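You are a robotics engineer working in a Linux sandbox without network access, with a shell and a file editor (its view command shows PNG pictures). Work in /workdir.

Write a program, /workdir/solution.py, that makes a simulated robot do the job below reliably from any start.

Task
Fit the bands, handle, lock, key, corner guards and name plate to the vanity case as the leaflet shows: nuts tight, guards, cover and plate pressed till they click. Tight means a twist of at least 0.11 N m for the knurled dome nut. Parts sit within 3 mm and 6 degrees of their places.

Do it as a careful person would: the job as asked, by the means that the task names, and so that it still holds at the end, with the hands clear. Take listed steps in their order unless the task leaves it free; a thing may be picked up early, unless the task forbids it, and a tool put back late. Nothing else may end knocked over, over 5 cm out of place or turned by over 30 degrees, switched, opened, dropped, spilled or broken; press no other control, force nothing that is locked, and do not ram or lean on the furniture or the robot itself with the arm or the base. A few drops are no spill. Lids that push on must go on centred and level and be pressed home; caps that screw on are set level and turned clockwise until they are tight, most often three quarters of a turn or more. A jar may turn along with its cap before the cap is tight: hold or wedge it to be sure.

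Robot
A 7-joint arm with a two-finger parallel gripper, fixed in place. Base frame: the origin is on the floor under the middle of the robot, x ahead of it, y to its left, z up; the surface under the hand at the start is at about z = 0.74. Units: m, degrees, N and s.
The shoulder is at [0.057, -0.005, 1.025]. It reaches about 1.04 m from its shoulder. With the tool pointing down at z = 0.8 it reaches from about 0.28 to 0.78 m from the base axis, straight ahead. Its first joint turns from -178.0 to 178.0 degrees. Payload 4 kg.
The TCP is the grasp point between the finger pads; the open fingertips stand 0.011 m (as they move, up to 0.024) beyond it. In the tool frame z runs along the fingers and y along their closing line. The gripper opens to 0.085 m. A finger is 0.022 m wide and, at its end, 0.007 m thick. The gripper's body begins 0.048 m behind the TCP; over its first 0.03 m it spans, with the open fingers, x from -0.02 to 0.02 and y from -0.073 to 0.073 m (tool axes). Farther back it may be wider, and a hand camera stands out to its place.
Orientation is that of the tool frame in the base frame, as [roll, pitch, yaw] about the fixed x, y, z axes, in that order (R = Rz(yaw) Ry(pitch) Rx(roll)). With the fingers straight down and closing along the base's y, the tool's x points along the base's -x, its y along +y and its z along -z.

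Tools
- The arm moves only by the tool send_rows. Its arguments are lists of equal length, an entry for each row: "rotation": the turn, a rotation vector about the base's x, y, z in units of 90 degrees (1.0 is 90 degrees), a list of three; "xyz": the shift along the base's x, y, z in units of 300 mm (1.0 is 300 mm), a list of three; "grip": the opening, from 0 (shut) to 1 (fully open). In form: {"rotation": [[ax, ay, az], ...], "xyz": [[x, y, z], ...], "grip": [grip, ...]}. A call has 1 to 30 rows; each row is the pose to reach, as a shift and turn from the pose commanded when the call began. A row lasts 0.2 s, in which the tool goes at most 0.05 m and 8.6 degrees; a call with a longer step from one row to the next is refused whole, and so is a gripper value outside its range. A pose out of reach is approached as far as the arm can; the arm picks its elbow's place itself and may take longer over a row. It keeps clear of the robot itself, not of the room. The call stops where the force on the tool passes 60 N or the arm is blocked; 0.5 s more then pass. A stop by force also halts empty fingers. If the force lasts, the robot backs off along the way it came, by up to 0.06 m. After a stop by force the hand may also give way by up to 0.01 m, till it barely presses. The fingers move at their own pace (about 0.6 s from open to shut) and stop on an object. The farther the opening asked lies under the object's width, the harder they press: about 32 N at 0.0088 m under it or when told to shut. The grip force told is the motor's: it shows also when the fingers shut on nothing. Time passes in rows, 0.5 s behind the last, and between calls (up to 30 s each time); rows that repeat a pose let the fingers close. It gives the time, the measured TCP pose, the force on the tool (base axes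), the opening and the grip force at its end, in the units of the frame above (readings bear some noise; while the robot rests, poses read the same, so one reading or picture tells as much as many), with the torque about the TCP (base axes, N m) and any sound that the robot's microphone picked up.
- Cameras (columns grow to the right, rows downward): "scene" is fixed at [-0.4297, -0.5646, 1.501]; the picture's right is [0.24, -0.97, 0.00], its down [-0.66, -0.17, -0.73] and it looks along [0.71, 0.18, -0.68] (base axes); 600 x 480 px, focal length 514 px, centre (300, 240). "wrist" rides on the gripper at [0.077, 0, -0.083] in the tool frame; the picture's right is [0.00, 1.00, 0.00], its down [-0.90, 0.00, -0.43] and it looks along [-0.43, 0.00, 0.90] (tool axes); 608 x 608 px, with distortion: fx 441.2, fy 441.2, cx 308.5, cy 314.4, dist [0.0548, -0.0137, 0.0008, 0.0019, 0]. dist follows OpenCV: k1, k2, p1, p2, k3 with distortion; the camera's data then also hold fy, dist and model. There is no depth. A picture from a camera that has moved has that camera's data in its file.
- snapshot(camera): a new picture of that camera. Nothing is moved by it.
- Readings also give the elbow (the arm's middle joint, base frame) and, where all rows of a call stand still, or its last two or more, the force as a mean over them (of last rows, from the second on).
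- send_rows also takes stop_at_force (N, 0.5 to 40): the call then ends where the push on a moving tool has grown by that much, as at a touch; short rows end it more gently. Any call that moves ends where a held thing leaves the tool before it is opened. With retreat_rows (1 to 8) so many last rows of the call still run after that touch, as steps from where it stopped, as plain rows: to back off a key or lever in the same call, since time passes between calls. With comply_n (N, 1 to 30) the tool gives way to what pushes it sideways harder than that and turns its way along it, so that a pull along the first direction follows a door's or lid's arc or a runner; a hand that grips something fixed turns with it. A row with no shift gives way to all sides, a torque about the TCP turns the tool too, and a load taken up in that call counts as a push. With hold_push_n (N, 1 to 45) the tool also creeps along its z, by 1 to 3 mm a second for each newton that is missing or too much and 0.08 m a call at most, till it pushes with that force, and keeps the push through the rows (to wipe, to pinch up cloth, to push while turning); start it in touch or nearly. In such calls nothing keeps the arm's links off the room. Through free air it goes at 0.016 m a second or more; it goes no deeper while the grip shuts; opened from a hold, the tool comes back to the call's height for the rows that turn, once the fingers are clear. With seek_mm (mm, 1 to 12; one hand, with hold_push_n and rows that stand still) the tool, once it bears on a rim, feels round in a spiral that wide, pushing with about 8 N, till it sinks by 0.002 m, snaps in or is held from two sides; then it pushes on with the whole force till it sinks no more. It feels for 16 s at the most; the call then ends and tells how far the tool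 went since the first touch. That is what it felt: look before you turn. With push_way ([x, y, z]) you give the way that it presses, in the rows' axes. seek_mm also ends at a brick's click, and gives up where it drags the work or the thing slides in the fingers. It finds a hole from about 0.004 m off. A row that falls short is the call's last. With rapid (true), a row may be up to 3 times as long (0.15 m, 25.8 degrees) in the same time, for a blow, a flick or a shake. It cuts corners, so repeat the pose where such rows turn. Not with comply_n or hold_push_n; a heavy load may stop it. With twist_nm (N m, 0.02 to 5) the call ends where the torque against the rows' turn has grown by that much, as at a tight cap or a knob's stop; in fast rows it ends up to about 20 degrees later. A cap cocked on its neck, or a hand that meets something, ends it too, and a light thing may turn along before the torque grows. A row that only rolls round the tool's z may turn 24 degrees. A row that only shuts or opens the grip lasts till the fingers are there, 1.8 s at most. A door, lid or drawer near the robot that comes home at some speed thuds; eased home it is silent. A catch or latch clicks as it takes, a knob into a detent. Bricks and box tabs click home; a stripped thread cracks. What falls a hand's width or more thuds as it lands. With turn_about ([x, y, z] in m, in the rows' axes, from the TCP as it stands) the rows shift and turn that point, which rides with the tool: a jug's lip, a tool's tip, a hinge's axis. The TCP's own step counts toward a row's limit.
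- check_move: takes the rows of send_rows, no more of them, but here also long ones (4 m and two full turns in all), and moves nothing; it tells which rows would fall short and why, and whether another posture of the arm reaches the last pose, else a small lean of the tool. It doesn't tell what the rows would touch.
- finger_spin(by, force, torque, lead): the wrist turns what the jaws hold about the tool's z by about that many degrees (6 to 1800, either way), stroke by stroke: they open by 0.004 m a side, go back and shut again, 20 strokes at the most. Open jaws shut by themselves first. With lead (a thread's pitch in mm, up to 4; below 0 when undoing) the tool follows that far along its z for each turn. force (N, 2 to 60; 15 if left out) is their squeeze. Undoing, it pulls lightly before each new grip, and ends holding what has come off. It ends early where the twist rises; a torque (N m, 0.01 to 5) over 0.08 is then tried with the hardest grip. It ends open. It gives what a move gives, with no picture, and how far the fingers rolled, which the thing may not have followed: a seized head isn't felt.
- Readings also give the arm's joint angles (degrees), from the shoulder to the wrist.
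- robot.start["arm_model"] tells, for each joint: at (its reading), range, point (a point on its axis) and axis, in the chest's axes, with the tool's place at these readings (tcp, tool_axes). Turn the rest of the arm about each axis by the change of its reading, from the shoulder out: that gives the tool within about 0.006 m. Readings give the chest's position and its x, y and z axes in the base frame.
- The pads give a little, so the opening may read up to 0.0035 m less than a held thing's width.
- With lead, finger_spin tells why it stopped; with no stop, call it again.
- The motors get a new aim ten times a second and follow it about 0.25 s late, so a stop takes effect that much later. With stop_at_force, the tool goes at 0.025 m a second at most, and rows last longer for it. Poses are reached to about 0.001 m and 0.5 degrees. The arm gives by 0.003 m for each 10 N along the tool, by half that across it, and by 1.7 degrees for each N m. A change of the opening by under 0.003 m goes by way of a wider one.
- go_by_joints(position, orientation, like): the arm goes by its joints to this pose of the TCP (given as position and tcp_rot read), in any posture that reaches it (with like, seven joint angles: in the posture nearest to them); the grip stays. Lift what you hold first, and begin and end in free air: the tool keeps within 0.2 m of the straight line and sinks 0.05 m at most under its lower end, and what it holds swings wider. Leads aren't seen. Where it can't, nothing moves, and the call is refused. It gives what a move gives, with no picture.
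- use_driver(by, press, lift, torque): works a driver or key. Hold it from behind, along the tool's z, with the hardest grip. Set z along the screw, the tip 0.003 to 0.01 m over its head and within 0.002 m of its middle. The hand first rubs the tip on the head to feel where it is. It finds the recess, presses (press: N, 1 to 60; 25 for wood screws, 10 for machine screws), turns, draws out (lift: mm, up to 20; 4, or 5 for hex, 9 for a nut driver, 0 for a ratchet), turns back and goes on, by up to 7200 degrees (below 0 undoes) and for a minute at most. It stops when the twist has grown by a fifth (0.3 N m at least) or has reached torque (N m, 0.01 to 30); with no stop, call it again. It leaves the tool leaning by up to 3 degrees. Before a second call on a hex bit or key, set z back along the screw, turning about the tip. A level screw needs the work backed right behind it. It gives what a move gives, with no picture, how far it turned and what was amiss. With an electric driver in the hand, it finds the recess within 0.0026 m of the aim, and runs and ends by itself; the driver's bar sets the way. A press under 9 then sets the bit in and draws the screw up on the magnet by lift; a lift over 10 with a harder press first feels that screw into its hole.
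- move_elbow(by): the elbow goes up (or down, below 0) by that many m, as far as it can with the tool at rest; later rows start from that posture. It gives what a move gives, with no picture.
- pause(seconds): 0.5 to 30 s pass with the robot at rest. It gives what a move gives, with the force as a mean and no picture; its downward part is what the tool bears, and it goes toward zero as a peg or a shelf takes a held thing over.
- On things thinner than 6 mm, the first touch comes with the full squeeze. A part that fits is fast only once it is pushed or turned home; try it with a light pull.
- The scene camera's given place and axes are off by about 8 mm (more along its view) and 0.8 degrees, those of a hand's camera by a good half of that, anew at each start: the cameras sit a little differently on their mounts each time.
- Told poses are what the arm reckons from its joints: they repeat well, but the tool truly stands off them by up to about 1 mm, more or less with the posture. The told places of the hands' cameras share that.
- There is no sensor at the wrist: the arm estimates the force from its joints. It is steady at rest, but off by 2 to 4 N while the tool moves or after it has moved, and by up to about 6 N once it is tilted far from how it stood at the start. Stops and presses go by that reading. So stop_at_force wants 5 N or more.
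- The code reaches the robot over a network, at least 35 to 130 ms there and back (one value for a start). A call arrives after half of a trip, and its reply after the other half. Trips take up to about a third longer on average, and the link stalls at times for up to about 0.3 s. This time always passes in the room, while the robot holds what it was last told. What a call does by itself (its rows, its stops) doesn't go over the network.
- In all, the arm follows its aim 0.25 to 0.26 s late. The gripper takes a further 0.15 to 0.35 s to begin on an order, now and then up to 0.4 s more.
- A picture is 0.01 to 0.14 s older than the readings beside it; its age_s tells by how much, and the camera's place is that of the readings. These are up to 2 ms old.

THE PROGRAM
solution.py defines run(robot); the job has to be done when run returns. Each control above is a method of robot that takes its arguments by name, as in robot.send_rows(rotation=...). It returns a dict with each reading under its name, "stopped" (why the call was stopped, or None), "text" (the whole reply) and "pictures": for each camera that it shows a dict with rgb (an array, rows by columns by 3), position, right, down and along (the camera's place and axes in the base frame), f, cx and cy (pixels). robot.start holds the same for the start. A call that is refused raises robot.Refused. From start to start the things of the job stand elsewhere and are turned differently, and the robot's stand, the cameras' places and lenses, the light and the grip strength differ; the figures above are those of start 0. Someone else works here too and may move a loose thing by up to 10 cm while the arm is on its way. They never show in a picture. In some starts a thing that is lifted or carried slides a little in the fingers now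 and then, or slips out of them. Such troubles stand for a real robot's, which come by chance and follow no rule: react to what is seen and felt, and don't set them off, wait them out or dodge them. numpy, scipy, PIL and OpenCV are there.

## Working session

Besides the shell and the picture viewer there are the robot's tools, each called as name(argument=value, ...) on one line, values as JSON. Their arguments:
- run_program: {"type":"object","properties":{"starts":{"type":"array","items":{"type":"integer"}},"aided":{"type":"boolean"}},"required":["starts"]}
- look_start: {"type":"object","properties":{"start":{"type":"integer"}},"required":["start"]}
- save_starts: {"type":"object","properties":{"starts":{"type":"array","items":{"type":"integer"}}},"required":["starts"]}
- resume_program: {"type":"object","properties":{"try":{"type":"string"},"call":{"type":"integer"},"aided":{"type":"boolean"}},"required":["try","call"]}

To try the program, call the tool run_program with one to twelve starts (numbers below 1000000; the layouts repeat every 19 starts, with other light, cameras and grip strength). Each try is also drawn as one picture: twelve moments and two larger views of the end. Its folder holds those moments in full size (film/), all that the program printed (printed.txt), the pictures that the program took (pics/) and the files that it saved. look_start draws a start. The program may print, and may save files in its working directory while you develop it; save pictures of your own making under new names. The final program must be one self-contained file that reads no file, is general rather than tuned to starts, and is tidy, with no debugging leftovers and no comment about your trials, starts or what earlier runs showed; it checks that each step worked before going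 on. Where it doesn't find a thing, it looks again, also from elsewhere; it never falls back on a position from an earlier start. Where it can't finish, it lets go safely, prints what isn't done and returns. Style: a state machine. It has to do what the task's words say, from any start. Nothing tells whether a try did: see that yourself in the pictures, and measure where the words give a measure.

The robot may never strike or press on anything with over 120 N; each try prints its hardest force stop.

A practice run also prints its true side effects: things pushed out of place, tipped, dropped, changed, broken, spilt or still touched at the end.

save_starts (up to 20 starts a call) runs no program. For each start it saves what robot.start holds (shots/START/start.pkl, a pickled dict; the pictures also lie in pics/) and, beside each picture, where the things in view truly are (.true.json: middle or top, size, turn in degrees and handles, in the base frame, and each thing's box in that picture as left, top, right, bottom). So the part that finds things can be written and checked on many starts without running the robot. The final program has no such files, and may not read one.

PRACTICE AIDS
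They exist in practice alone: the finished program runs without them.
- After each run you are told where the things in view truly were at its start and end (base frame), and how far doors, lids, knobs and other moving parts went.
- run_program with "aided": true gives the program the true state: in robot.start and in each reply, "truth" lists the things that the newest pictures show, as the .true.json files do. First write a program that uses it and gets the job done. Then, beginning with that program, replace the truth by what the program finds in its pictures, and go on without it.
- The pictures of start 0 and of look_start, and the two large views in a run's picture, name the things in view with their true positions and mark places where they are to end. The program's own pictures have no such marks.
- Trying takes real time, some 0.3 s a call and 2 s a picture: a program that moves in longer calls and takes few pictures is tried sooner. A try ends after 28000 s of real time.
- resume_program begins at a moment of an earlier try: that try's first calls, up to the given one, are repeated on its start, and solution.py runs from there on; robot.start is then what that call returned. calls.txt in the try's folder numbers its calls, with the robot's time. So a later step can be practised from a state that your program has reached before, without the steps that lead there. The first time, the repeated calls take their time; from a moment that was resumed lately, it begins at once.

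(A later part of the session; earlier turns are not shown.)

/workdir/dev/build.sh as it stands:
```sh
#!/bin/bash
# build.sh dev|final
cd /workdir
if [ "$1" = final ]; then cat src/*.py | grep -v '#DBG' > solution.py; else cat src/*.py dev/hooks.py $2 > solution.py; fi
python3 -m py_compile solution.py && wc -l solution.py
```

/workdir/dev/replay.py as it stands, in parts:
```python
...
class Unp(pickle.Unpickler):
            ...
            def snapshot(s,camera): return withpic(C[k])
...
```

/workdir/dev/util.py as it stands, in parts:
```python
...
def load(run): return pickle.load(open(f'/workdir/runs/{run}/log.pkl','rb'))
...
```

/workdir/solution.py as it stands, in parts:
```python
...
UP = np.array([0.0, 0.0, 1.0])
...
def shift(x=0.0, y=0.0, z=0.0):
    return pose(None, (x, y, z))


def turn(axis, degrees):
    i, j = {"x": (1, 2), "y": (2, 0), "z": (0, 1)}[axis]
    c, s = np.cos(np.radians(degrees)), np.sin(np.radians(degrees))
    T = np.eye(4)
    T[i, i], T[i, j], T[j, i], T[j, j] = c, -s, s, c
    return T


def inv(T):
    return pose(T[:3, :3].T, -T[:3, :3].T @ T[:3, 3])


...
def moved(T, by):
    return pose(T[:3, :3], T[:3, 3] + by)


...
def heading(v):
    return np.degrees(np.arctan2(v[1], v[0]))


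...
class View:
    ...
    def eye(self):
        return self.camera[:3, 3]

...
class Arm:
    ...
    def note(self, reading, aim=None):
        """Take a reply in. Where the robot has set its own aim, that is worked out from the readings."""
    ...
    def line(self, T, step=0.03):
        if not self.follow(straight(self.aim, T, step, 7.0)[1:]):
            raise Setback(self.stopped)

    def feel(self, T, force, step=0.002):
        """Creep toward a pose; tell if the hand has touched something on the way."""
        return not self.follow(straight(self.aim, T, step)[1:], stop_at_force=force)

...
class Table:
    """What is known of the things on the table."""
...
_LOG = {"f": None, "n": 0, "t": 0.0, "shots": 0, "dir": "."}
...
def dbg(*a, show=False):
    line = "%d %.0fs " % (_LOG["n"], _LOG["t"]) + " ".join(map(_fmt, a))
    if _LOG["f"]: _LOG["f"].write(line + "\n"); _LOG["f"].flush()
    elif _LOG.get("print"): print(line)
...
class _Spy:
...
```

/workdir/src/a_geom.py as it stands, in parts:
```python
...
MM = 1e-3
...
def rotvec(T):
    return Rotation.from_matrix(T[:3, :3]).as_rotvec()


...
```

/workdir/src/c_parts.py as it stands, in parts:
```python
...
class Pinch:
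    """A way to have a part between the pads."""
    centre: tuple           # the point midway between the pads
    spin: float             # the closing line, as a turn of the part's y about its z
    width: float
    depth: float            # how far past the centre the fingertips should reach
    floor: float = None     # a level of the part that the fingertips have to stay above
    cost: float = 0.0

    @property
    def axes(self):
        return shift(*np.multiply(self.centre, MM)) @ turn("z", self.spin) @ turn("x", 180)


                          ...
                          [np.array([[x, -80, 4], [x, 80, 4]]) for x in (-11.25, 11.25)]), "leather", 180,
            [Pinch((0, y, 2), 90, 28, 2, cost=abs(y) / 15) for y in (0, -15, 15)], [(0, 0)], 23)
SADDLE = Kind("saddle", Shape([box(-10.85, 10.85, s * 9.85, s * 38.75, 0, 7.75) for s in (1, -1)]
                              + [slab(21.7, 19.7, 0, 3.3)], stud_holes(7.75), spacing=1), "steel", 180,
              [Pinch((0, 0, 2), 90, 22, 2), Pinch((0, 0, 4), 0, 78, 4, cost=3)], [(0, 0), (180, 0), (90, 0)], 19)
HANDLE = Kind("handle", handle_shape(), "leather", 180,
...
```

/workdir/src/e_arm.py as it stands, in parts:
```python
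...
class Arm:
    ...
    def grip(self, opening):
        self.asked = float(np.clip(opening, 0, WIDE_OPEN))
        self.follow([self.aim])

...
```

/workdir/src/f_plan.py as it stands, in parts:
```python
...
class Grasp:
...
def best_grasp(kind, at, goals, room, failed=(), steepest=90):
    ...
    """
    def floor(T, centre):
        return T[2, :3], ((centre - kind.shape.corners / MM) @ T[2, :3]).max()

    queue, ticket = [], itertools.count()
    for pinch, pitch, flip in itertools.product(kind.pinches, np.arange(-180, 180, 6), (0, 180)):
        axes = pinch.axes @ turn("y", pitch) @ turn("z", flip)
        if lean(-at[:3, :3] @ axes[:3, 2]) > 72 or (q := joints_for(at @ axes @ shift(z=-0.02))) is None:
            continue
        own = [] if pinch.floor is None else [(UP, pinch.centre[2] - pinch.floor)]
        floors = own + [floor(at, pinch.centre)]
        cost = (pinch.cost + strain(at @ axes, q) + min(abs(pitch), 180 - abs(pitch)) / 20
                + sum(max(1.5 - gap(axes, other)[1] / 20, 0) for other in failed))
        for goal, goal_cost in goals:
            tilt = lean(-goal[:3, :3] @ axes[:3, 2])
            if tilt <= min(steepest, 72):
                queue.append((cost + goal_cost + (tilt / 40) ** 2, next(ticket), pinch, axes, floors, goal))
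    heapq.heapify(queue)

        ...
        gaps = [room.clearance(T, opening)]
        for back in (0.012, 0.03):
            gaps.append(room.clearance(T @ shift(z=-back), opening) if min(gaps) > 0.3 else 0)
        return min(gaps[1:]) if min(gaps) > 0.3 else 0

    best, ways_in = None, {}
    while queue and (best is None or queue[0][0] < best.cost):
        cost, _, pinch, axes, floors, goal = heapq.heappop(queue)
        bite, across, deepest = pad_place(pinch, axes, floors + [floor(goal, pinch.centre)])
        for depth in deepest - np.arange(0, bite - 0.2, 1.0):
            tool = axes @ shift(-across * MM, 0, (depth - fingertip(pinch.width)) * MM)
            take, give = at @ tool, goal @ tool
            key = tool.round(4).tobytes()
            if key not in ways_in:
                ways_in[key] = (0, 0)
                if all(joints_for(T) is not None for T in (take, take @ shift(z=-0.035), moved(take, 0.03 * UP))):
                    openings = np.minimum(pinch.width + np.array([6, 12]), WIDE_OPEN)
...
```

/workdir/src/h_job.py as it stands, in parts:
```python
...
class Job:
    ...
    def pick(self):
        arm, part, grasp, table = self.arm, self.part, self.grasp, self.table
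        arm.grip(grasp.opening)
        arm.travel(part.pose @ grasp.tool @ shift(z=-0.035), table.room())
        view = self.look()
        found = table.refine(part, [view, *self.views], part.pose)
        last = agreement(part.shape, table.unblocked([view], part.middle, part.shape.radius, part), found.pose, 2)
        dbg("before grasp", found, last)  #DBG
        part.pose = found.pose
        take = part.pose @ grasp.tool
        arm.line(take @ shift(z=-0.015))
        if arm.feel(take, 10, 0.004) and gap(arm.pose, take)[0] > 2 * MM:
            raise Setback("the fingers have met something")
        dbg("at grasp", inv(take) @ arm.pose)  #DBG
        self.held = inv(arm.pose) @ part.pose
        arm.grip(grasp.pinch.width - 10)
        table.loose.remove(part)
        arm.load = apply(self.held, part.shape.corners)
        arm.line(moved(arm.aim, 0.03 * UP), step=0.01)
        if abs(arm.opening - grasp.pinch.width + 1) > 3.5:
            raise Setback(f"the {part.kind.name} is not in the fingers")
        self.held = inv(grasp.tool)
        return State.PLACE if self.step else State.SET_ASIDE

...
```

View /workdir/pics/a.png

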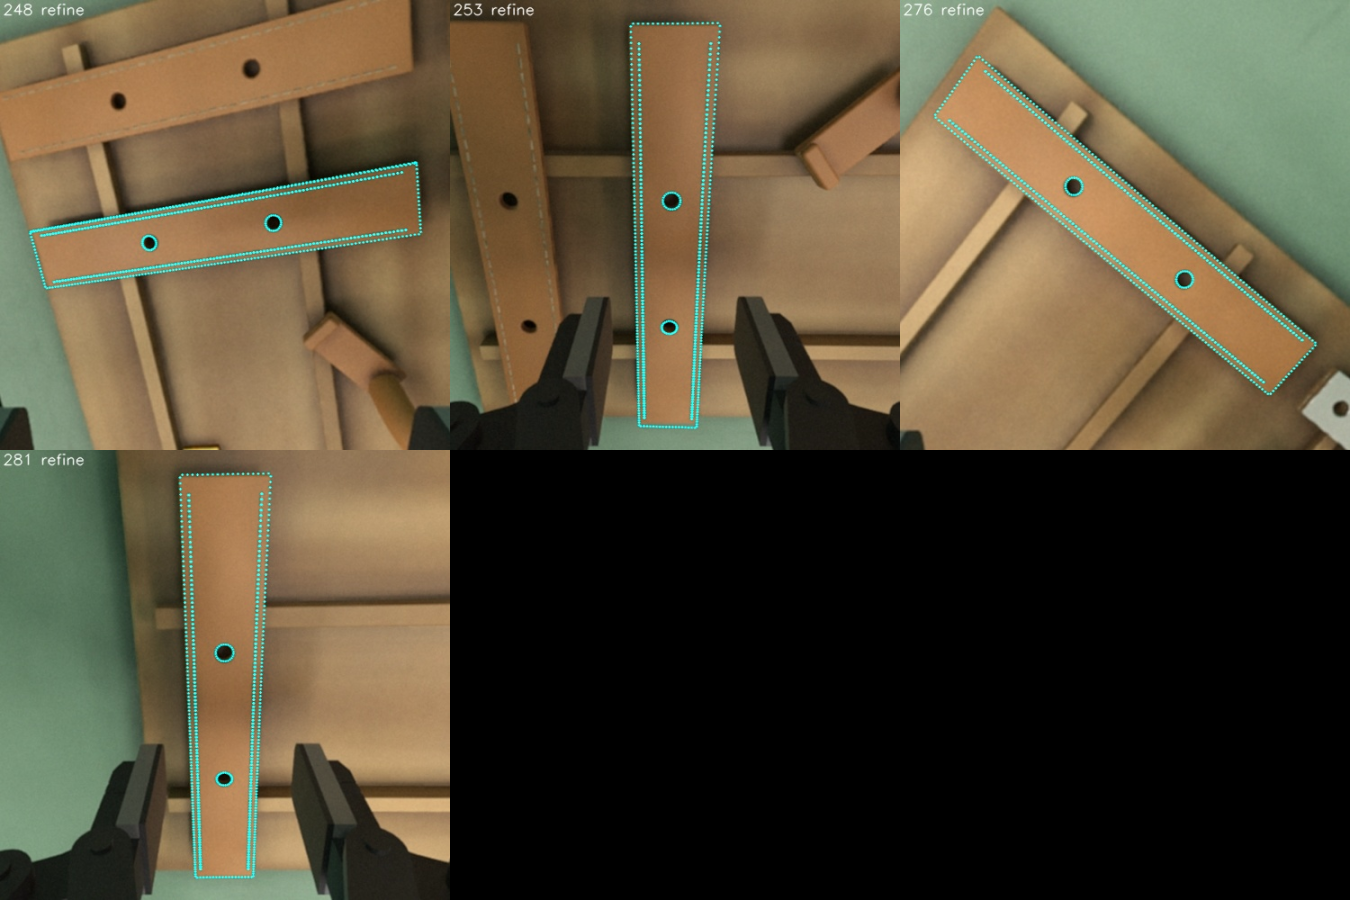

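```bash
cd /workdir && python3 - <<'E'
import re
def sub(f,a,b,n=1):
    s=open(f).read(); assert s.count(a)>=1,(f,a); open(f,'w').write(s.replace(a,b) if n==0 else s.replace(a,b,n))
sub('src/c_parts.py','''    cost: float = 0.0

    @property
    def axes''','''    cost: float = 0.0
    under: float = 0.0      # how far the fingertips may reach below the part's foot

    @property
    def axes''')
sub('src/c_parts.py','[Pinch((0, y, 2), 90, 28, 2, cost=abs(y) / 15) for','[Pinch((0, y, 2), 90, 28, 4, cost=abs(y) / 15, under=3) for')
sub('src/c_parts.py','[Pinch((0, 0, 2), 90, 22, 2), ','[Pinch((0, 0, 2), 90, 22, 4, under=3), ')
sub('src/f_plan.py','''    def floor(T, centre):
        return T[2, :3], ((centre - kind.shape.corners / MM) @ T[2, :3]).max()''','''    def floor(T, pinch):
        return T[2, :3], ((pinch.centre - kind.shape.corners / MM) @ T[2, :3]).max() + pinch.under''')
sub('src/f_plan.py','floor(at, pinch.centre)','floor(at, pinch)')
sub('src/f_plan.py','floor(goal, pinch.centre)','floor(goal, pinch)')
sub('src/h_job.py','''        arm.grip(grasp.pinch.width - 10)
''','''        arm.grip(grasp.pinch.width - 2)
        arm.grip(grasp.pinch.width - 10)
''')
E
cat > dev/sub.py <<'E'
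def sub(f,a,b,n=1):
    f='/workdir/src/'+f if '/' not in f else f
    s=open(f).read(); assert s.count(a)>=1,(f,a); open(f,'w').write(s.replace(a,b) if n==0 else s.replace(a,b,n))
def between(f,a,b,new):
    "replace from the start of a up to (not including) b"
    f='/workdir/src/'+f if '/' not in f else f
    s=open(f).read(); i=s.index(a); j=s.index(b,i+1) if b else len(s); open(f,'w').write(s[:i]+new+s[j:])
E
cat > dev/x_noguards.py <<'E'
_init = Job.__init__
def _new(self, robot):
    _init(self, robot); self.todo = self.todo[4:]
Job.__init__ = _new
E
dev/build.sh dev dev/x_noguards.py
```

```text
1707 solution.py
```

run_program(starts=[0,6], aided=true)

```text
start 0: the program ran to its end; ended at 159 s after 77 calls; force stops 0; side effects: none; picture: runs/009_start0/film.png
truly, at the start (base frame, m): red vanity case middle [0.362, -0.481, 0.794], turned 133.0 degrees; tan leather band middle [0.578, -0.041, 0.76], turned -134.0 degrees; tan leather band middle [0.536, -0.084, 0.76], turned -134.0 degrees; tan leather handle middle [0.523, -0.237, 0.776], turned -94.0 degrees; brass handle bridge middle [0.408, -0.174, 0.755], turned 136.0 degrees; brass handle bridge middle [0.541, -0.404, 0.746], turned -10.0 degrees; steel lock barrel middle [0.184, -0.348, 0.75], turned 37.0 degrees; small case key middle [0.035, -0.657, 0.767], turned -135.0 degrees; steel handle saddle middle [0.638, -0.175, 0.762], turned -134.0 degrees; steel handle saddle middle [0.676, -0.135, 0.762], turned -134.0 degrees; brass corner guard middle [0.062, -0.728, 0.758], turned 48.0 degrees; brass corner guard middle [0.045, -0.56, 0.758], turned -107.0 degrees; knurled dome nut middle [0.225, -0.315, 0.748], turned -155.0 degrees; knurled dome nut middle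 [0.335, -0.631, 0.748], turned -154.0 degrees; knurled dome nut middle [0.268, -0.81, 0.748], turned -62.0 degrees; knurled dome nut middle [0.219, -0.504, 0.748], turned 176.0 degrees
truly, at the end (base frame, m): red vanity case middle [0.362, -0.481, 0.794], turned 133.0 degrees; tan leather band middle [0.578, -0.041, 0.76], turned -134.0 degrees; tan leather band middle [0.41, -0.532, 0.827], turned -47.0 degrees; tan leather handle middle [0.523, -0.237, 0.776], turned -94.0 degrees; brass handle bridge middle [0.408, -0.174, 0.755], turned 136.0 degrees; brass handle bridge middle [0.541, -0.404, 0.746], turned -10.0 degrees; steel lock barrel middle [0.184, -0.348, 0.75], turned 37.0 degrees; small case key middle [0.035, -0.657, 0.767], turned -135.0 degrees; steel handle saddle middle [0.638, -0.175, 0.762], turned -134.0 degrees; steel handle saddle middle [0.676, -0.135, 0.762], turned -134.0 degrees; brass corner guard middle [0.062, -0.728, 0.758], turned 48.0 degrees; brass corner guard middle [0.045, -0.56, 0.758], turned -107.0 degrees; knurled dome nut middle [0.225, -0.315, 0.748], turned -155.0 degrees; knurled dome nut middle [0.335, -0.631, 0.748], turned -154.0 degrees; knurled dome nut middle [0.268, -0.81, 0.748], turned -62.0 degrees; knurled dome nut middle [0.219, -0.504, 0.748], turned 176.0 degrees
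Not done: band, saddle, saddle, handle, bridge, bridge, nut, nut, nut, nut, lock barrel, name plate, lock cover, key

start 6: the program ran to its end; ended at 739 s after 434 calls; force stops 0; side effects: none; picture: runs/009_start6/film.png
truly, at the start (base frame, m): red vanity case middle [0.36, -0.283, 0.794], turned -91.0 degrees; tan leather band middle [0.631, 0.012, 0.76], turned -135.0 degrees; tan leather band middle [0.589, -0.03, 0.76], turned -135.0 degrees; tan leather handle middle [0.524, -0.092, 0.782], turned -45.0 degrees; brass handle bridge middle [0.537, -0.48, 0.746], turned 150.0 degrees; brass handle bridge middle [0.791, -0.018, 0.746], turned 161.0 degrees; steel lock barrel middle [0.26, -0.474, 0.759], turned -99.0 degrees; small case key middle [0.105, -0.586, 0.767], turned -135.0 degrees; steel handle saddle middle [0.689, -0.123, 0.762], turned -135.0 degrees; steel handle saddle middle [0.728, -0.084, 0.762], turned -135.0 degrees; brass corner guard middle [0.475, -0.45, 0.749], turned 176.0 degrees; brass corner guard middle [0.05, -0.588, 0.758], turned 29.0 degrees; knurled dome nut middle [0.433, -0.62, 0.748], turned -32.0 degrees; knurled dome nut middle [0.122, -0.317, 0.748], turned -44.0 degrees; knurled dome nut middle [0.046, -0.719, 0.748], turned -128.0 degrees; knurled dome nut middle [0.373, -0.801, 0.748], turned 101.0 degrees
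truly, at the end (base frame, m): red vanity case middle [0.36, -0.283, 0.794], turned -91.0 degrees; tan leather band middle [0.361, -0.214, 0.827], turned -91.0 degrees; tan leather band middle [0.358, -0.354, 0.827], turned -91.0 degrees; tan leather handle middle [0.361, -0.283, 0.856], turned -91.0 degrees; steel lock barrel middle [0.26, -0.474, 0.759], turned -99.0 degrees; small case key middle [0.105, -0.586, 0.767], turned -135.0 degrees; brass corner guard middle [0.475, -0.45, 0.749], turned 176.0 degrees; brass corner guard middle [0.05, -0.588, 0.758], turned 29.0 degrees; knurled dome nut middle [0.205, -0.488, 0.757], turned 19.0 degrees; name plate middle [0.234, -0.551, 0.761], turned -135.0 degrees; brass corner guard middle [0.017, -0.451, 0.752], turned 179.0 degrees; brass corner guard middle [0.179, -0.773, 0.749], turned -22.0 degrees; brass lock cover middle [-0.019, -0.613, 0.747], turned 45.0 degrees; brass fittings board middle [0.165, -0.539, 0.755], turned -135.0 degrees
Not done: nut, lock barrel, name plate, lock cover, key
```

```bash
cd /workdir; tail -9 runs/009_start0/log.txt | cut -c1-200; echo; grep -E "held|seated|blocked|verify|SETBACK|spin|grasp P" runs/009_start6/log.txt | grep -v '   \.' | sed -E 's/Fit\(([0-9.]+ [0-9]+) \[[^]]*\]\)/\1/; s/Pinch\(centre=//' | cut -c1-150 | head -70
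```

```text
74 155s    . send_rows 4 {'stop_at_force': 10} w40.3 F [ 1.1 -1.   0.9] Mz 0.050 z782.7 q -4,45,0,89,-1,44,-38 
74 155s at grasp [0.35 -0.07 0.58 | 0.1 -0.2 -0.1]
75 156s    . send_rows 1  w26.7 F [ 0.9 -1.6  3. ] Mz 0.000 z784.8 q -3,45,1,90,-1,44,-38 
76 158s    . send_rows 1  w18.2 F [ 1.1 -1.6  5.7] Mz 0.000 z786.3 q -3,45,1,90,-1,44,-38 
77 159s    . send_rows 4  w18.5 F [ 0.7 -1.4 -0.1] Mz -0.110 z814.0 q -3,42,1,89,-1,47,-38 
77 159s SETBACK PICK the band is not in the fingers
77 159s == RECOVER band
77 159s == FINISH band
77 159s cpu 66.271

38 95s grasp (0, 0, 2), spin=90, width=28, depth=4, floor=None, cost=0.0, under=3) [-0.0 0.0 24.4 y-90.0 t180.0] 40.000 0.500 [-70.00 0.00 0.00 | 0.0 
51 121s held 0.70 3352 [0.23 0.09 -0.42 | -0.3 0.4 -0.1]
53 122s held 0.70 3370 [0.51 -0.02 -0.17 | -0.3 -0.1 0.0]
55 126s seated [-0.43 -0.17 0.53 | -0.2 0.2 -0.2] [1.3 0.3 0.8]
63 134s verify 0.68 4223 [0.6 -0.4 0.7 y180.0 t2.8]
67 140s grasp (0, 0, 2), spin=90, width=28, depth=4, floor=None, cost=0.0, under=3) [-0.0 0.0 24.4 y-90.0 t180.0] 40.000 0.500 [70.00 0.00 0.00 | 0.0 
80 162s held 0.69 3342 [-0.37 0.02 -0.53 | -0.6 0.3 0.1]
82 163s held 0.67 3374 [0.92 0.03 -0.26 | -0.1 -0.2 -0.0]
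84 168s seated [0.06 -0.40 0.38 | -0.3 -0.1 -0.2] [0.4 0.8 0.7]
92 175s verify 0.68 4034 [0.1 -0.6 0.6 y179.9 t2.7]
96 183s grasp (0, 0, 2), spin=90, width=22, depth=4, floor=None, cost=0.0, under=3) [-0.0 0.0 25.7 y-90.0 t180.0] 34.000 0.750 [-70.00 0.00 4.00 | 0.0
108 204s held 0.82 909 [0.16 0.07 -0.39 | 0.2 0.3 0.1]
110 205s held 0.83 907 [-0.59 -0.14 0.78 | -0.7 -0.5 -0.3]
112 209s seated [-0.53 -0.35 -0.08 | -0.2 -0.0 0.1] [-0.6  1.3  0. ]
120 217s verify 0.93 1048 [0.4 0.6 0.1 y180.0 t0.7]
124 223s grasp (0, 0, 4), spin=0, width=78, depth=4, floor=None, cost=3, under=0.0) [0.0 0.0 14.9 y0.0 t180.0] 85.000 3.541 [70.00 0.00 4.00 | 0.0 0.0
136 241s held 0.75 1125 [-0.34 -0.00 0.57 | -0.2 -1.2 0.1]
138 242s held 0.86 1124 [-0.14 0.02 0.14 | 0.2 -0.1 0.1]
140 246s seated [0.32 -0.20 -0.12 | 0.3 0.1 0.2] [-0.1  0.5 -0.4]
148 253s verify 0.70 1054 [1.14 -0.15 0.55 | -0.6 4.5 -0.1]
152 259s grasp (0, 0, 40.5), spin=0, width=14, depth=9, floor=None, cost=0.0, under=0.0) [0.0 0.0 56.5 y-180.0 t180.0] 26.000 0.000 [0.00 0.00 7.40 | 
164 274s held 0.81 1100 [-0.30 -0.22 -0.02 | -0.6 0.4 0.1]
166 275s held 0.80 1101 [-0.11 0.02 -0.18 | 0.0 0.1 -0.0]
168 278s blocked [-0.72 -0.36 3.77 | -0.2 0.3 0.3] [ 0.1  1.5 -0.8]
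stopped in row 4: it sank and bears again, or is held from two sides; the commanded pose is now the measured one
169 295s seated [0.87 -0.47 -2.92 | -0.4 -0.1 -0.1] [ 1.3  0.2 -0.1]
177 303s verify 0.84 1679 [-0.3 0.7 0.1 y180.0 t0.5]
181 309s grasp (0, 0, 8.5), spin=0, width=19.5, depth=3, floor=3.5, cost=0.0, under=0.0) [0.0 0.0 30.3 y-180.0 t180.0] 31.500 0.000 [-70.00 0.00 11.80
193 326s held 0.84 831 [0.49 0.69 -0.58 | 2.0 -1.7 1.0]
195 328s held 0.84 831 [0.04 0.01 -0.15 | 0.1 0.3 0.0]
197 331s seated [0.49 0.13 0.67 | -0.3 0.0 -0.0] [ 1.7  0.7 -0.8]
205 340s verify 0.80 1272 [-0.1 0.6 1.1 y-179.2 t3.4]
209 346s grasp (0, 0, 8.5), spin=0, width=19.5, depth=3, floor=3.5, cost=0.0, under=0.0) [2.3 0.0 30.2 y-180.0 t174.0] 31.500 0.345 [70.00 0.00 11.80 
221 364s held 0.85 803 [-0.30 0.71 -0.42 | 2.2 -1.3 1.1]
223 365s held 0.87 805 [0.04 0.02 -0.10 | 0.0 0.2 -0.0]
225 368s seated [-0.37 0.16 1.70 | 0.0 0.2 -0.2] [ 1.5  2.2 -0.8]
233 376s verify 0.82 1300 [0.5 0.6 1.4 y-179.5 t2.2]
239 385s grasp (0, 0, 5.5), spin=90, width=18, depth=3.5, floor=None, cost=0.0, under=0.0) [-0.0 2.4 27.9 y-90.0 t168.0] 30.000 1.546 None [150.0 -510
251 403s held 0.79 176 [0.23 0.15 -0.27 | 0.9 0.2 -0.1]
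260 413s grasp (0, 0, 5.5), spin=15, width=18, depth=3.5, floor=None, cost=0.0, under=0.0) [-0.0 0.0 27.9 y15.0 t180.0] 30.000 0.401 [-70.00 -28.00 15
272 436s held 0.68 208 [-0.05 -0.14 -0.13 | 1.4 1.9 0.0]
274 437s held 0.72 208 [0.03 0.01 0.04 | 0.6 -0.2 0.1]
276 440s seated [0.54 0.20 7.47 | 0.1 -0.1 -0.0] [0.5 0.3 0.1]
278 446s spin [-70.6 -27.0 49.9 y25.3 t177.4] time: 445.7
279 452s spin [-70.5 -27.0 50.1 y-24.9 t177.5] time: 451.8
280 458s spin [-71.0 -27.6 50.3 y-74.7 t177.3] time: 457.9
287 467s verify 0.78 277 [-0.2 0.3 5.5 y59.6 t2.5]
292 476s grasp (0, 0, 5.5), spin=30, width=18, depth=3.5, floor=None, cost=0.0, under=0.0) [1.9 1.1 26.8 y30.0 t174.0] 30.000 0.940 None [150.0 -510.0
306 505s held 0.76 185 [0.30 0.09 -0.36 | 1.0 0.8 -0.0]
315 516s grasp (0, 0, 5.5), spin=0, width=18, depth=3.5, floor=None, cost=0.0, under=0.0) [0.0 0.0 26.9 y0.0 t180.0] 30.000 0.000 [-70.00 28.00 15.30 
327 533s held 0.79 211 [-0.22 -0.08 -0.33 | 0.4 3.4 0.0]
329 534s held 0.83 211 [0.16 0.07 -0.24 | 0.4 1.0 -0.2]
331 536s seated [0.27 0.29 6.95 | -0.3 -0.1 0.1] [1.9 0.5 0.1]
333 542s spin [-70.5 29.8 48.3 y39.6 t175.4] time: 542.4
334 548s spin [-70.6 29.7 48.5 y-10.2 t175.5] time: 548.5
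335 555s spin [-70.7 29.4 48.7 y-60.2 t175.7] time: 554.6
342 562s verify 0.79 277 [0.1 0.3 5.7 y90.5 t2.7]
347 570s grasp (0, 0, 5.5), spin=105, width=18, depth=3.5, floor=None, cost=0.0, under=0.0) [-0.6 2.2 26.8 y-75.0 t174.0] 30.000 0.941 None [150.0 -51
359 589s held 0.84 171 [0.59 0.14 0.31 | 0.4 0.8 -0.1]
368 599s grasp (0, 0, 5.5), spin=0, width=18, depth=3.5, floor=None, cost=0.0, under=0.0) [0.0 0.0 26.9 y0.0 t180.0] 30.000 0.000 [70.00 -28.00 15.30 
380 620s held 0.78 211 [-0.46 -0.04 -0.43 | 0.4 3.2 -0.0]
382 621s held 0.75 212 [0.23 0.04 -0.31 | 0.4 1.0 -0.1]
384 624s seated [-0.05 -0.03 6.04 | 0.1 -0.1 -0.1] [-0.5  1.7  0.3]
386 637s spin [70.3 -26.3 48.9 y55.9 t176.0] time: 637.4
387 644s spin [70.3 -26.6 48.9 y5.7 t176.0] time: 643.5
388 650s spin [70.2 -26.8 48.8 y-44.2 t176.1] time: 649.8
395 658s verify 0.81 282 [0.3 0.1 5.8 y74.6 t0.8]
401 673s grasp (0, 0, 5.5), spin=120, width=18, depth=3.5, floor=None, cost=0.0, under=0.0) [-2.4 4.1 28.6 y-60.0 t150.0] 30.000 3.587 None [150.0 -51
415 704s held 0.81 184 [-0.85 -0.11 0.00 | 0.5 -1.0 0.4]
424 716s grasp (0, 0, 5.5), spin=0, width=18, depth=3.5, floor=None, cost=0.0, under=0.0) [0.0 0.0 26.9 y0.0 t180.0] 30.000 0.000 [70.00 28.00 15.30 |
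```

View /workdir/runs/009_start6/film.png

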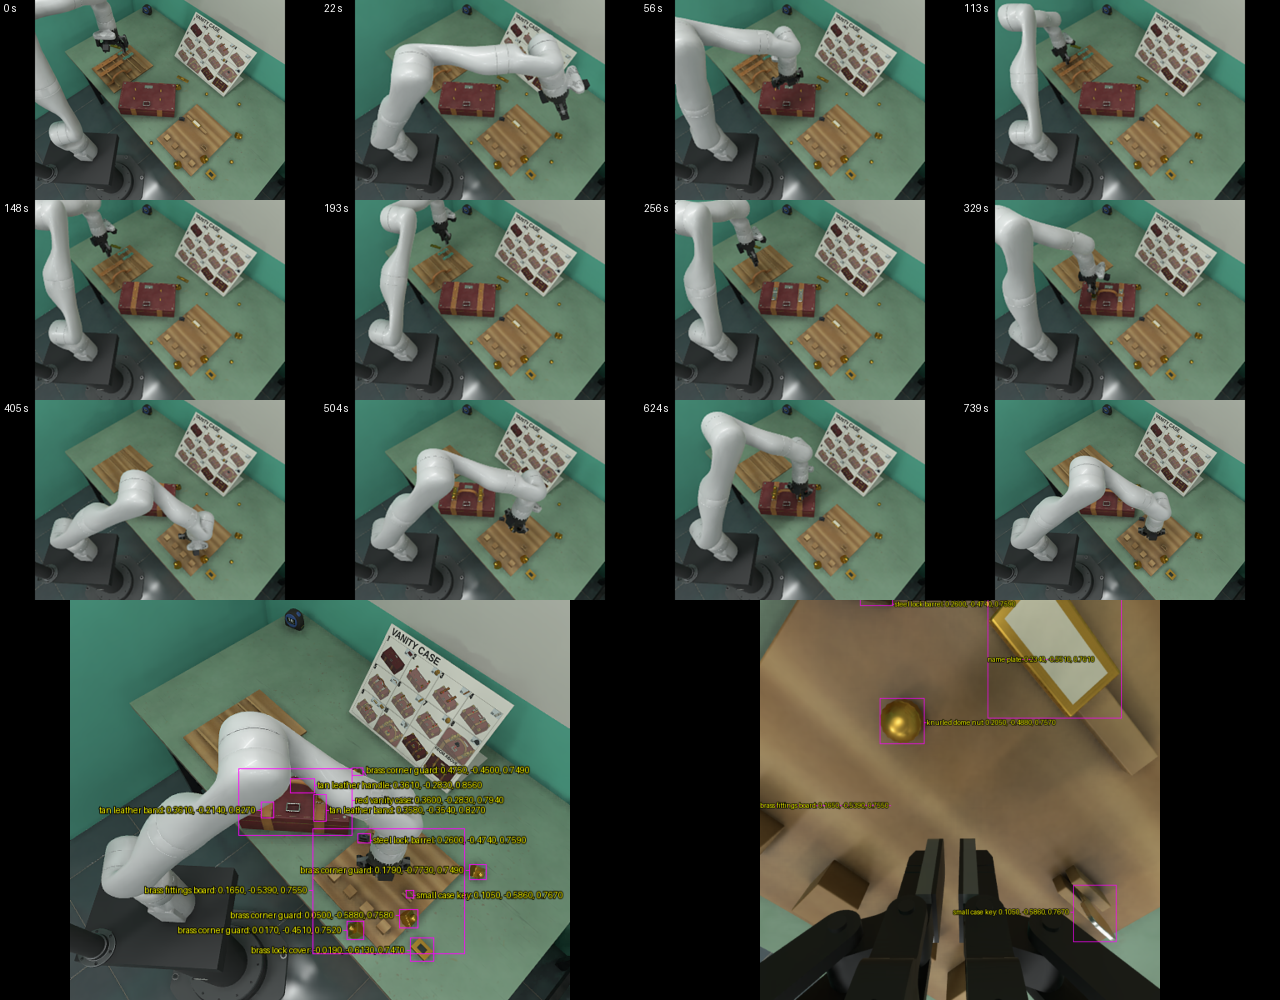

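```bash
cd /workdir && awk '$1>=275 && $1<=282 || $1>=384 && $1<=389 || $1>=166&&$1<=171' runs/009_start6/log.txt | grep -E '^[0-9]+ [0-9]+s' | cut -c1-330; python3 - <<'E'
import pickle
C=[c for c in pickle.load(open('runs/009_start6/calls.pkl','rb')) if not isinstance(c[2],str)]
print(C[278][2]['text'])
E
grep -E "grasp P|refine" runs/009_start0/log.txt | cut -c1-200
```

```text
166 275s held Fit(0.80 1101 [359.0 -283.2 842.0 y89.5 t0.4]) [-0.11 0.02 -0.18 | 0.0 0.1 -0.0]
166 275s case Fit(0.93 1687 [359.4 -283.4 824.9 y-90.7 t0.3]) [0.19 0.05 -0.15 | 0.1 -0.0 -0.0]
167 276s    . send_rows 1  w13.9 F [2.3 0.4 0.7] Mz -0.060 z896.2 q -43,24,0,106,0,49,-45 
168 278s    . send_rows 6 {'stop_at_force': 6} w13.9 F [ 0.1  1.5 -0.8] Mz 0.050 z892.3 q -43,24,0,106,0,48,-45 in row 5: the force on the tool changed by as much as was aske
168 278s blocked [-0.72 -0.36 3.77 | -0.2 0.3 0.3] [ 0.1  1.5 -0.8]
169 295s    . send_rows 4 {'hold_push_n': 10, 'push_way': [0, 0, -1], 'seek_mm': 3} w13.6 F [ 1.3  0.2 -0.1] Mz -0.080 z885.6 q -43,25,1,107,-2,47,-44 in row 4: it sank and bears again, or is held from two sides;  the tool went since the first touch=[-0.0001, 0.0012, -0.0065]
169 295s time: 295.3
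169 295s seated [0.87 -0.47 -2.92 | -0.4 -0.1 -0.1] [ 1.3  0.2 -0.1]
171 297s    . send_rows 1  w18.9 F [ 0.9 -0.6 -0.3] Mz -0.120 z885.6 q -43,25,1,106,-2,47,-44 
275 438s    . send_rows 1  w18.0 F [ 0.5 -0.1 -0.8] Mz 0.050 z879.4 q -48,20,-15,117,11,44,9 
276 440s    . send_rows 8 {'stop_at_force': 6} w18.0 F [0.5 0.3 0.1] Mz -0.130 z875.9 q -48,21,-15,117,11,43,9 in row 5: the force on the tool changed by as much as was aske
276 440s seated [0.54 0.20 7.47 | 0.1 -0.1 -0.0] [0.5 0.3 0.1]
277 440s == SCREW nut
278 446s    . finger_spin 0 {'by': 50, 'torque': 0.15, 'lead': 0.8} w28.1 F [1.2 0.5 0.9] Mz 0.050 z875.2 q -33,20,2,118,2,42,-31  fingers rolled=50.0 strokes=1
278 446s spin [-70.6 -27.0 49.9 y25.3 t177.4] time: 445.7
279 452s    . finger_spin 0 {'by': 50, 'torque': 0.15, 'lead': 0.8} w28.1 F [ 0.2  1.3 -1.9] Mz 0.030 z875.4 q -19,20,20,119,-6,42,-71  fingers rolled=50.0 strokes=1
279 452s spin [-70.5 -27.0 50.1 y-24.9 t177.5] time: 451.8
280 458s    . finger_spin 0 {'by': 50, 'torque': 0.15, 'lead': 0.8} w28.1 F [-0.6  0.3 -1. ] Mz 0.050 z875.6 q -6,22,37,119,-15,44,-111  fingers rolled=50.0 strokes=1
280 458s spin [-71.0 -27.6 50.3 y-74.7 t177.3] time: 457.9
281 460s    . send_rows 1  w22.8 F [-0.6 -0.1 -1.6] Mz 0.060 z875.6 q -6,22,37,119,-15,44,-111 
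282 461s    . send_rows 3  w22.8 F [ 1.5  2.7 -1.2] Mz -0.210 z911.2 q -3,18,40,116,-11,50,-115 
282 461s == VERIFY nut
384 624s    . send_rows 8 {'stop_at_force': 6} w17.7 F [-0.5  1.7  0.3] Mz 0.190 z872.3 q -46,31,5,98,0,53,35 in row 4: the force on the tool changed by as much as was aske
384 624s seated [-0.05 -0.03 6.04 | 0.1 -0.1 -0.1] [-0.5  1.7  0.3]
385 624s == SCREW nut
386 637s    . finger_spin 0 {'by': 50, 'torque': 0.15, 'lead': 0.8} w27.5 F [1.7 0.2 0.6] Mz 0.000 z873.8 q -43,31,10,98,-3,53,19  fingers rolled=50.0 strokes=2
386 637s spin [70.3 -26.3 48.9 y55.9 t176.0] time: 637.4
387 644s    . finger_spin 0 {'by': 50, 'torque': 0.15, 'lead': 0.8} w28.1 F [ 1.2 -0.5 -1.7] Mz -0.120 z873.8 q -34,32,24,98,-12,54,-22  fingers rolled=50.0 strokes=1
387 644s spin [70.3 -26.6 48.9 y5.7 t176.0] time: 643.5
388 650s    . finger_spin 0 {'by': 50, 'torque': 0.15, 'lead': 0.8} w28.1 F [ 0.6 -0.4 -0.6] Mz 0.080 z873.7 q -25,35,37,99,-21,56,-63  fingers rolled=50.0 strokes=1
388 650s spin [70.2 -26.8 48.8 y-44.2 t176.1] time: 649.8
389 651s    . send_rows 1  w22.8 F [ 0.6 -0.4 -0.5] Mz 0.070 z873.7 q -25,35,37,99,-21,56,-63 
time: 445.7
position: [0.3342, -0.2127, 0.8752]
tcp_rot: [177.2, -0.4, -65.3]
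wrist_force: [1.2, 0.5, 0.9]
mean force: [1.09, 0.38, 0.71]
wrist_torque: [-0.19, 0.0, 0.05]
gripper_width: 0.0281
grip_force: 0.0
joint angles: [-33.3, 20.0, 2.9, 118.6, 2.5, 42.5, -31.1]
elbow: [0.178, -0.0839, 1.42]
chest position: [0.0, 0.0, 1.025]
chest axes: [[1.0, 0.0, 0.0], [0.0, 1.0, 0.0], [0.0, 0.0, 1.0]]
fingers rolled: 50.0
strokes: 1
38 93s refine Fit(0.62 4166 [537.1 -84.6 758.3 y46.1 t0.0]) Fit(0.62 4167 [537.1 -84.6 758.3 y46.1 t0.0])
38 93s grasp Pinch(centre=(0, 0, 2), spin=90, width=28, depth=4, floor=None, cost=0.0, under=3) [-0.0 0.0 24.4 y-90.0 t180.0] 40.000 0.500 [-70.00 0.00 0.00 | 0.0 0.0 0.0] [410.4 -532.6 826.1 y133.1 t
43 105s refine Fit(0.60 6976 [537.4 -84.3 758.7 y46.3 t1.0]) Fit(0.60 6972 [537.4 -84.3 758.6 y46.3 t0.0])
67 140s refine Fit(0.50 3998 [578.7 -40.9 758.4 y45.7 t0.6]) Fit(0.50 3996 [578.7 -41.0 758.4 y45.7 t0.0])
67 140s grasp Pinch(centre=(0, 0, 2), spin=90, width=28, depth=4, floor=None, cost=0.0, under=3) [-0.0 0.0 24.4 y-90.0 t180.0] 40.000 0.500 [70.00 0.00 0.00 | 0.0 0.0 0.0] [314.4 -430.2 825.6 y133.1 t
72 153s refine Fit(0.57 6812 [578.9 -40.8 758.9 y46.1 t0.4]) Fit(0.57 6811 [578.9 -40.8 758.9 y46.1 t0.0])
```

```bash
cd /workdir
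cat > dev/resume.py <<'E'
"resume.py run call extra.py : solution.py that restores the job state and runs experiment(job) of extra.py"
import pickle,sys,base64,zlib,os
run,n,extra=sys.argv[1],int(sys.argv[2]),sys.argv[3]
S=[x for x in pickle.load(open(f'/workdir/runs/{run}/states.pkl','rb')) if x[0]<=n][-1]; print('state',S[:2])
open('/tmp/extra.py','w').write('_STATE=%r\n'%base64.b64encode(zlib.compress(S[2])).decode()+'''
def _restore(robot):
    import io, base64, zlib
    class U(pickle.Unpickler):
        def persistent_load(s, k): return None if k == "-" else eval(k)
    d = U(io.BytesIO(zlib.decompress(base64.b64decode(_STATE)))).load(); memo = {}
    def build(x):
        if id(x) in memo: return memo[id(x)]
        if isinstance(x, dict) and "__c" in x:
            o = memo[id(x)] = Job(robot) if x["__c"] == "Job" else Arm(robot) if x["__c"] == "Arm" else Table(np.eye(4)) if x["__c"] == "Table" else object.__new__(globals()[x["__c"]])
            o.__dict__.update({k: build(v) for k, v in x.items() if k != "__c"}); return o
        if isinstance(x, (list, tuple)): o = memo[id(x)] = type(x)(map(build, x)); return o
        return x
    job = build(d); job.views = []; a = job.arm; a.robot = robot; a.note(robot.start); return job
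def run(robot):
    _LOG["f"] = open("log.txt", "w"); spy = _Spy(robot)
    try: experiment(_restore(spy))
    except Exception: dbg(traceback.format_exc()); print(traceback.format_exc()[-400:])
    pickle.dump(spy.calls, open("calls.pkl", "wb")); pickle.dump(_LOG.get("ims", []), open("shots.pkl", "wb")); pickle.dump(_LOG.get("states", []), open("states.pkl", "wb"))
'''+open(extra).read())
os.system('/workdir/dev/build.sh dev /tmp/extra.py')
E
cat > dev/x1.py <<'E'
def experiment(job):
    arm, case = job.arm, job.table.case.pose
    def nut(tag):
        r = arm.robot.snapshot(camera="wrist")
        t = [t for t in r["truth"] if "nut" in t["name"] and t["centre"][2] > 0.8]
        dbg("NUT", tag, inv(case) @ arm.pose, [{k: v for k, v in x.items() if k not in ("name", "box", "size")} for x in t])
    here = inv(case) @ arm.pose
    dbg(here, job.held)
    T = case @ shift(-0.070, -0.028, here[2, 3]) @ turn("z", heading(here[:3, 0])) @ turn("x", 180)
    arm.line(T); arm.feel(moved(T, -0.012 * UP), 6); nut("touch")
    for k in range(10):
        arm.note(arm.robot.finger_spin(by=360, torque=0.15, lead=1.0)); nut(k)
        dbg("TEXT", arm.reading["text"].split("chest axes")[0][:0], arm.reading["text"].split("]]")[-1].replace("\n", "; "), arm.stopped)
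        if arm.reading["fingers rolled"] < 350: break
    arm.line(moved(arm.aim, 0.05 * UP)); nut("end")
E
sed -n '272,279p' runs/009_start6/calls.txt | cut -c1-100; python3 dev/resume.py 009_start6 274 dev/x1.py
```

```text
272 435.8 s snapshot
273 437.0 s send_rows
274 437.1 s snapshot
275 438.0 s send_rows
276 439.5 s send_rows
277 439.6 s snapshot
278 445.7 s finger_spin
279 451.8 s finger_spin
1738 solution.py
state (270, 'PLACE')
```

resume_program(try="009_start6", call=273, aided=true)

```text
start 6: the program ran to its end; ended at 608 s after 17 calls; force stops 0; side effects: none; picture: runs/010_start6/film.png
truly, at the start (base frame, m): red vanity case middle [0.36, -0.283, 0.794], turned -91.0 degrees; tan leather band middle [0.631, 0.012, 0.76], turned -135.0 degrees; tan leather band middle [0.589, -0.03, 0.76], turned -135.0 degrees; tan leather handle middle [0.524, -0.092, 0.782], turned -45.0 degrees; brass handle bridge middle [0.537, -0.48, 0.746], turned 150.0 degrees; brass handle bridge middle [0.791, -0.018, 0.746], turned 161.0 degrees; steel lock barrel middle [0.26, -0.474, 0.759], turned -99.0 degrees; small case key middle [0.105, -0.586, 0.767], turned -135.0 degrees; steel handle saddle middle [0.689, -0.123, 0.762], turned -135.0 degrees; steel handle saddle middle [0.728, -0.084, 0.762], turned -135.0 degrees; brass corner guard middle [0.475, -0.45, 0.749], turned 176.0 degrees; brass corner guard middle [0.05, -0.588, 0.758], turned 29.0 degrees; knurled dome nut middle [0.433, -0.62, 0.748], turned -32.0 degrees; knurled dome nut middle [0.122, -0.317, 0.748], turned -44.0 degrees; knurled dome nut middle [0.046, -0.719, 0.748], turned -128.0 degrees; knurled dome nut middle [0.373, -0.801, 0.748], turned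 101.0 degrees
truly, at the end (base frame, m): red vanity case middle [0.36, -0.283, 0.794], turned -91.0 degrees; tan leather band middle [0.36, -0.214, 0.827], turned -91.0 degrees; tan leather band middle [0.358, -0.353, 0.827], turned -91.0 degrees; tan leather handle middle [0.361, -0.283, 0.856], turned -91.0 degrees; brass handle bridge middle [0.362, -0.213, 0.843], turned 90.0 degrees; brass handle bridge middle [0.359, -0.353, 0.843], turned 90.0 degrees; steel lock barrel middle [0.26, -0.474, 0.759], turned -99.0 degrees; small case key middle [0.105, -0.586, 0.767], turned -135.0 degrees; steel handle saddle middle [0.361, -0.214, 0.833], turned -91.0 degrees; steel handle saddle middle [0.359, -0.354, 0.833], turned 89.0 degrees; brass corner guard middle [0.475, -0.45, 0.749], turned 176.0 degrees; brass corner guard middle [0.05, -0.588, 0.758], turned 29.0 degrees; knurled dome nut middle [0.433, -0.62, 0.748], turned -32.0 degrees; knurled dome nut middle [0.333, -0.213, 0.849], turned -120.0 degrees; knurled dome nut middle [0.046, -0.719, 0.748], turned -128.0 degrees; knurled dome nut middle [0.373, -0.801, 0.748], turned 101.0 degrees
```

```bash
cd /workdir; cat runs/010_start6/log.txt | cut -c1-250
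```

```text
0 0s [-69.8 -26.9 55.9 y75.2 t177.9] [0.0 -0.0 27.9 y15.0 t180.0]
1 438s    . send_rows 1  w18.0 F [-0.3 -0.1 -1.7] Mz -0.020 z881.4 q -50,20,-16,118,9,43,12 
2 440s    . send_rows 7 {'stop_at_force': 6} w18.0 F [ 1.6  0.4 -1. ] Mz 0.100 z873.5 q -51,21,-16,118,8,41,13 in row 7: the force on the tool changed by as much as was aske
3 440s NUT touch [-70.2 -27.5 48.6 y75.2 t179.7] ({'centre': [0.333, -0.213, 0.853], 'yaw': -76.0, 'tilt': 0, 'foot_top_z': [0.846, 0.861]})
4 463s    . finger_spin 0 {'by': 360, 'torque': 0.15, 'lead': 1.0} w28.1 F [ 0.   0.6 -0.4] Mz -0.050 z873.9 q 5,28,60,121,-33,48,-121  fingers rolled=360.0 strokes=3
5 463s NUT 0 [-70.3 -27.4 49.0 y-105.1 t179.6] ({'centre': [0.333, -0.213, 0.853], 'yaw': -75.0, 'tilt': 0, 'foot_top_z': [0.845, 0.86]})
5 463s TEXT  ; fingers rolled: 360.0; strokes: 3 
6 494s    . finger_spin 0 {'by': 360, 'torque': 0.15, 'lead': 1.0} w28.1 F [-0.5  0.8  1.6] Mz -0.020 z873.9 q 5,28,60,121,-33,48,-121  fingers rolled=360.0 strokes=3
7 494s NUT 1 [-70.4 -27.6 49.0 y-105.3 t179.2] ({'centre': [0.333, -0.213, 0.852], 'yaw': -74.0, 'tilt': 0, 'foot_top_z': [0.844, 0.86]})
7 494s TEXT  ; fingers rolled: 360.0; strokes: 3 
8 525s    . finger_spin 0 {'by': 360, 'torque': 0.15, 'lead': 1.0} w28.1 F [ 1.5  0.  -1.4] Mz -0.080 z873.9 q 5,28,60,121,-33,48,-121  fingers rolled=360.0 strokes=3
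9 525s NUT 2 [-70.3 -27.5 49.0 y-105.2 t179.3] ({'centre': [0.333, -0.213, 0.851], 'yaw': -71.0, 'tilt': 0, 'foot_top_z': [0.843, 0.859]})
9 525s TEXT  ; fingers rolled: 360.0; strokes: 3 
10 557s    . finger_spin 0 {'by': 360, 'torque': 0.15, 'lead': 1.0} w27.5 F [0.3 0.6 0.5] Mz 0.030 z873.4 q 5,27,59,121,-33,48,-120  fingers rolled=360.0 strokes=3
11 557s NUT 3 [-70.3 -27.8 48.5 y-105.1 t178.8] ({'centre': [0.333, -0.213, 0.85], 'yaw': -62.0, 'tilt': 0, 'foot_top_z': [0.842, 0.858]})
11 557s TEXT  ; fingers rolled: 360.0; strokes: 3 
12 588s    . finger_spin 0 {'by': 360, 'torque': 0.15, 'lead': 1.0} w27.5 F [0.5 0.4 0.9] Mz 0.090 z873.3 q 5,27,59,121,-33,48,-120  fingers rolled=360.0 strokes=3
13 588s NUT 4 [-70.4 -27.7 48.4 y-104.6 t178.8] ({'centre': [0.333, -0.213, 0.849], 'yaw': -60.0, 'tilt': 0, 'foot_top_z': [0.842, 0.857]})
13 588s TEXT  ; fingers rolled: 360.0; strokes: 3 
14 606s    . finger_spin 0 {'by': 360, 'torque': 0.15, 'lead': 1.0} w0.0 F [-0.4  2.   0.2] Mz -0.010 z880.6 q -16,19,27,120,-13,42,-22  shut on nothing fingers rolled=60.0 strokes=1
15 606s NUT 5 [-71.1 -29.2 55.6 y15.4 t179.0] ({'centre': [0.333, -0.213, 0.849], 'yaw': -120.0, 'tilt': 0, 'foot_top_z': [0.842, 0.857]})
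15 606s TEXT  ; fingers rolled: 60.0; strokes: 1; stopped: the grip shut on nothing the grip shut on nothing
16 608s    . send_rows 2  w8.0 F [ 1.6  0.9 -0.2] Mz -0.050 z930.8 q -14,13,29,116,-9,52,-26 
17 608s NUT end [-71.4 -29.4 105.8 y15.4 t179.0] ({'centre': [0.333, -0.213, 0.849], 'yaw': -120.0, 'tilt': 0, 'foot_top_z': [0.842, 0.857]})
```

```bash
cd /workdir && cat > dev/x1.py <<'E'
def experiment(job):
    arm, case = job.arm, job.table.case.pose
    def nut(tag):
        r = arm.robot.snapshot(camera="wrist")
        t = [t for t in r["truth"] if "nut" in t["name"] and t["centre"][2] > 0.8]
        dbg("NUT", tag, inv(case) @ arm.pose, [(x["yaw"], x["tilt"], x["foot_top_z"]) for x in t])
    def rows(path, **o):
        r = arm.robot.send_rows(rotation=[(rotvec(T @ inv(arm.aim)) / (np.pi / 2)).tolist() for T, _ in path],
                xyz=[((T[:3, 3] - arm.aim[:3, 3]) / 0.3).tolist() for T, _ in path], grip=[w / 85 for _, w in path], **o)
        arm.asked = path[-1][1]; return arm.note(r, path[-1][0])
    here = inv(case) @ arm.pose
    def at(z, a): return case @ shift(-0.070, -0.028, z * MM) @ turn("z", 90 + a) @ turn("x", 180)
    arm.line(at(here[2, 3] / MM, 30)); arm.feel(moved(arm.aim, -0.012 * UP), 6); nut("touch")
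    z = 48.3
    for k in range(13):
        path = []
        for _ in range(3):
            z = max(z - 0.8 / 6, 43.2)
            path += [(at(z, a), 15.5) for a in (30, 10, -10, -30)] + [(at(z, a), 23) for a in (-30, -10, 10, 30)]
        if k == 0: path[0] = (arm.aim, 15.5)
        z0 = z
        arm.line(at(z, 30))
        A = arm.aim
        path = ([(A @ turn("z", a), 15.5) for a in (0, 20, 40, 60)] + [(A @ turn("z", a), 23) for a in (60, 40, 20, 0)]) * 3
        rows(path); nut(k)
    for k in range(4):
        arm.note(arm.robot.finger_spin(by=60, torque=0.16, lead=0.8)); nut(k)
        dbg("TEXT", arm.reading["text"].split("]]")[-1].replace("\n", "; "), arm.stopped)
        arm.asked = 23; arm.line(at(z, 30))
    arm.line(moved(arm.aim, 0.05 * UP)); nut("end")
E
python3 dev/resume.py 009_start6 274 dev/x1.py
```

```text
1753 solution.py
state (270, 'PLACE')
```

resume_program(try="009_start6", call=273, aided=true)

```text
start 6: the program ran to its end; ended at 606 s after 56 calls; force stops 0; side effects: none; picture: runs/011_start6/film.png
truly, at the start (base frame, m): red vanity case middle [0.36, -0.283, 0.794], turned -91.0 degrees; tan leather band middle [0.631, 0.012, 0.76], turned -135.0 degrees; tan leather band middle [0.589, -0.03, 0.76], turned -135.0 degrees; tan leather handle middle [0.524, -0.092, 0.782], turned -45.0 degrees; brass handle bridge middle [0.537, -0.48, 0.746], turned 150.0 degrees; brass handle bridge middle [0.791, -0.018, 0.746], turned 161.0 degrees; steel lock barrel middle [0.26, -0.474, 0.759], turned -99.0 degrees; small case key middle [0.105, -0.586, 0.767], turned -135.0 degrees; steel handle saddle middle [0.689, -0.123, 0.762], turned -135.0 degrees; steel handle saddle middle [0.728, -0.084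, 0.762], turned -135.0 degrees; brass corner guard middle [0.475, -0.45, 0.749], turned 176.0 degrees; brass corner guard middle [0.05, -0.588, 0.758], turned 29.0 degrees; knurled dome nut middle [0.433, -0.62, 0.748], turned -32.0 degrees; knurled dome nut middle [0.122, -0.317, 0.748], turned -44.0 degrees; knurled dome nut middle [0.046, -0.719, 0.748], turned -128.0 degrees; knurled dome nut middle [0.373, -0.801, 0.748], turned 101.0 degrees
truly, at the end (base frame, m): red vanity case middle [0.36, -0.283, 0.794], turned -91.0 degrees; tan leather band middle [0.36, -0.214, 0.827], turned -91.0 degrees; tan leather band middle [0.358, -0.353, 0.827], turned -91.0 degrees; tan leather handle middle [0.361, -0.283, 0.856], turned -91.0 degrees; brass handle bridge middle [0.362, -0.213, 0.843], turned 88.0 degrees; brass handle bridge middle [0.36, -0.353, 0.843], turned 90.0 degrees; steel lock barrel middle [0.26, -0.474, 0.759], turned -99.0 degrees; small case key middle [0.105, -0.586, 0.767], turned -135.0 degrees; steel handle saddle middle [0.361, -0.214, 0.833], turned -91.0 degrees; steel handle saddle middle [0.359, -0.354, 0.833], turned 89.0 degrees; brass corner guard middle [0.475, -0.45, 0.749], turned 176.0 degrees; brass corner guard middle [0.05, -0.588, 0.758], turned 29.0 degrees; knurled dome nut middle [0.433, -0.62, 0.748], turned -32.0 degrees; knurled dome nut middle [0.333, -0.213, 0.849], turned -40.0 degrees; knurled dome nut middle [0.046, -0.719, 0.748], turned -128.0 degrees; knurled dome nut middle [0.373, -0.801, 0.748], turned 101.0 degrees
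```

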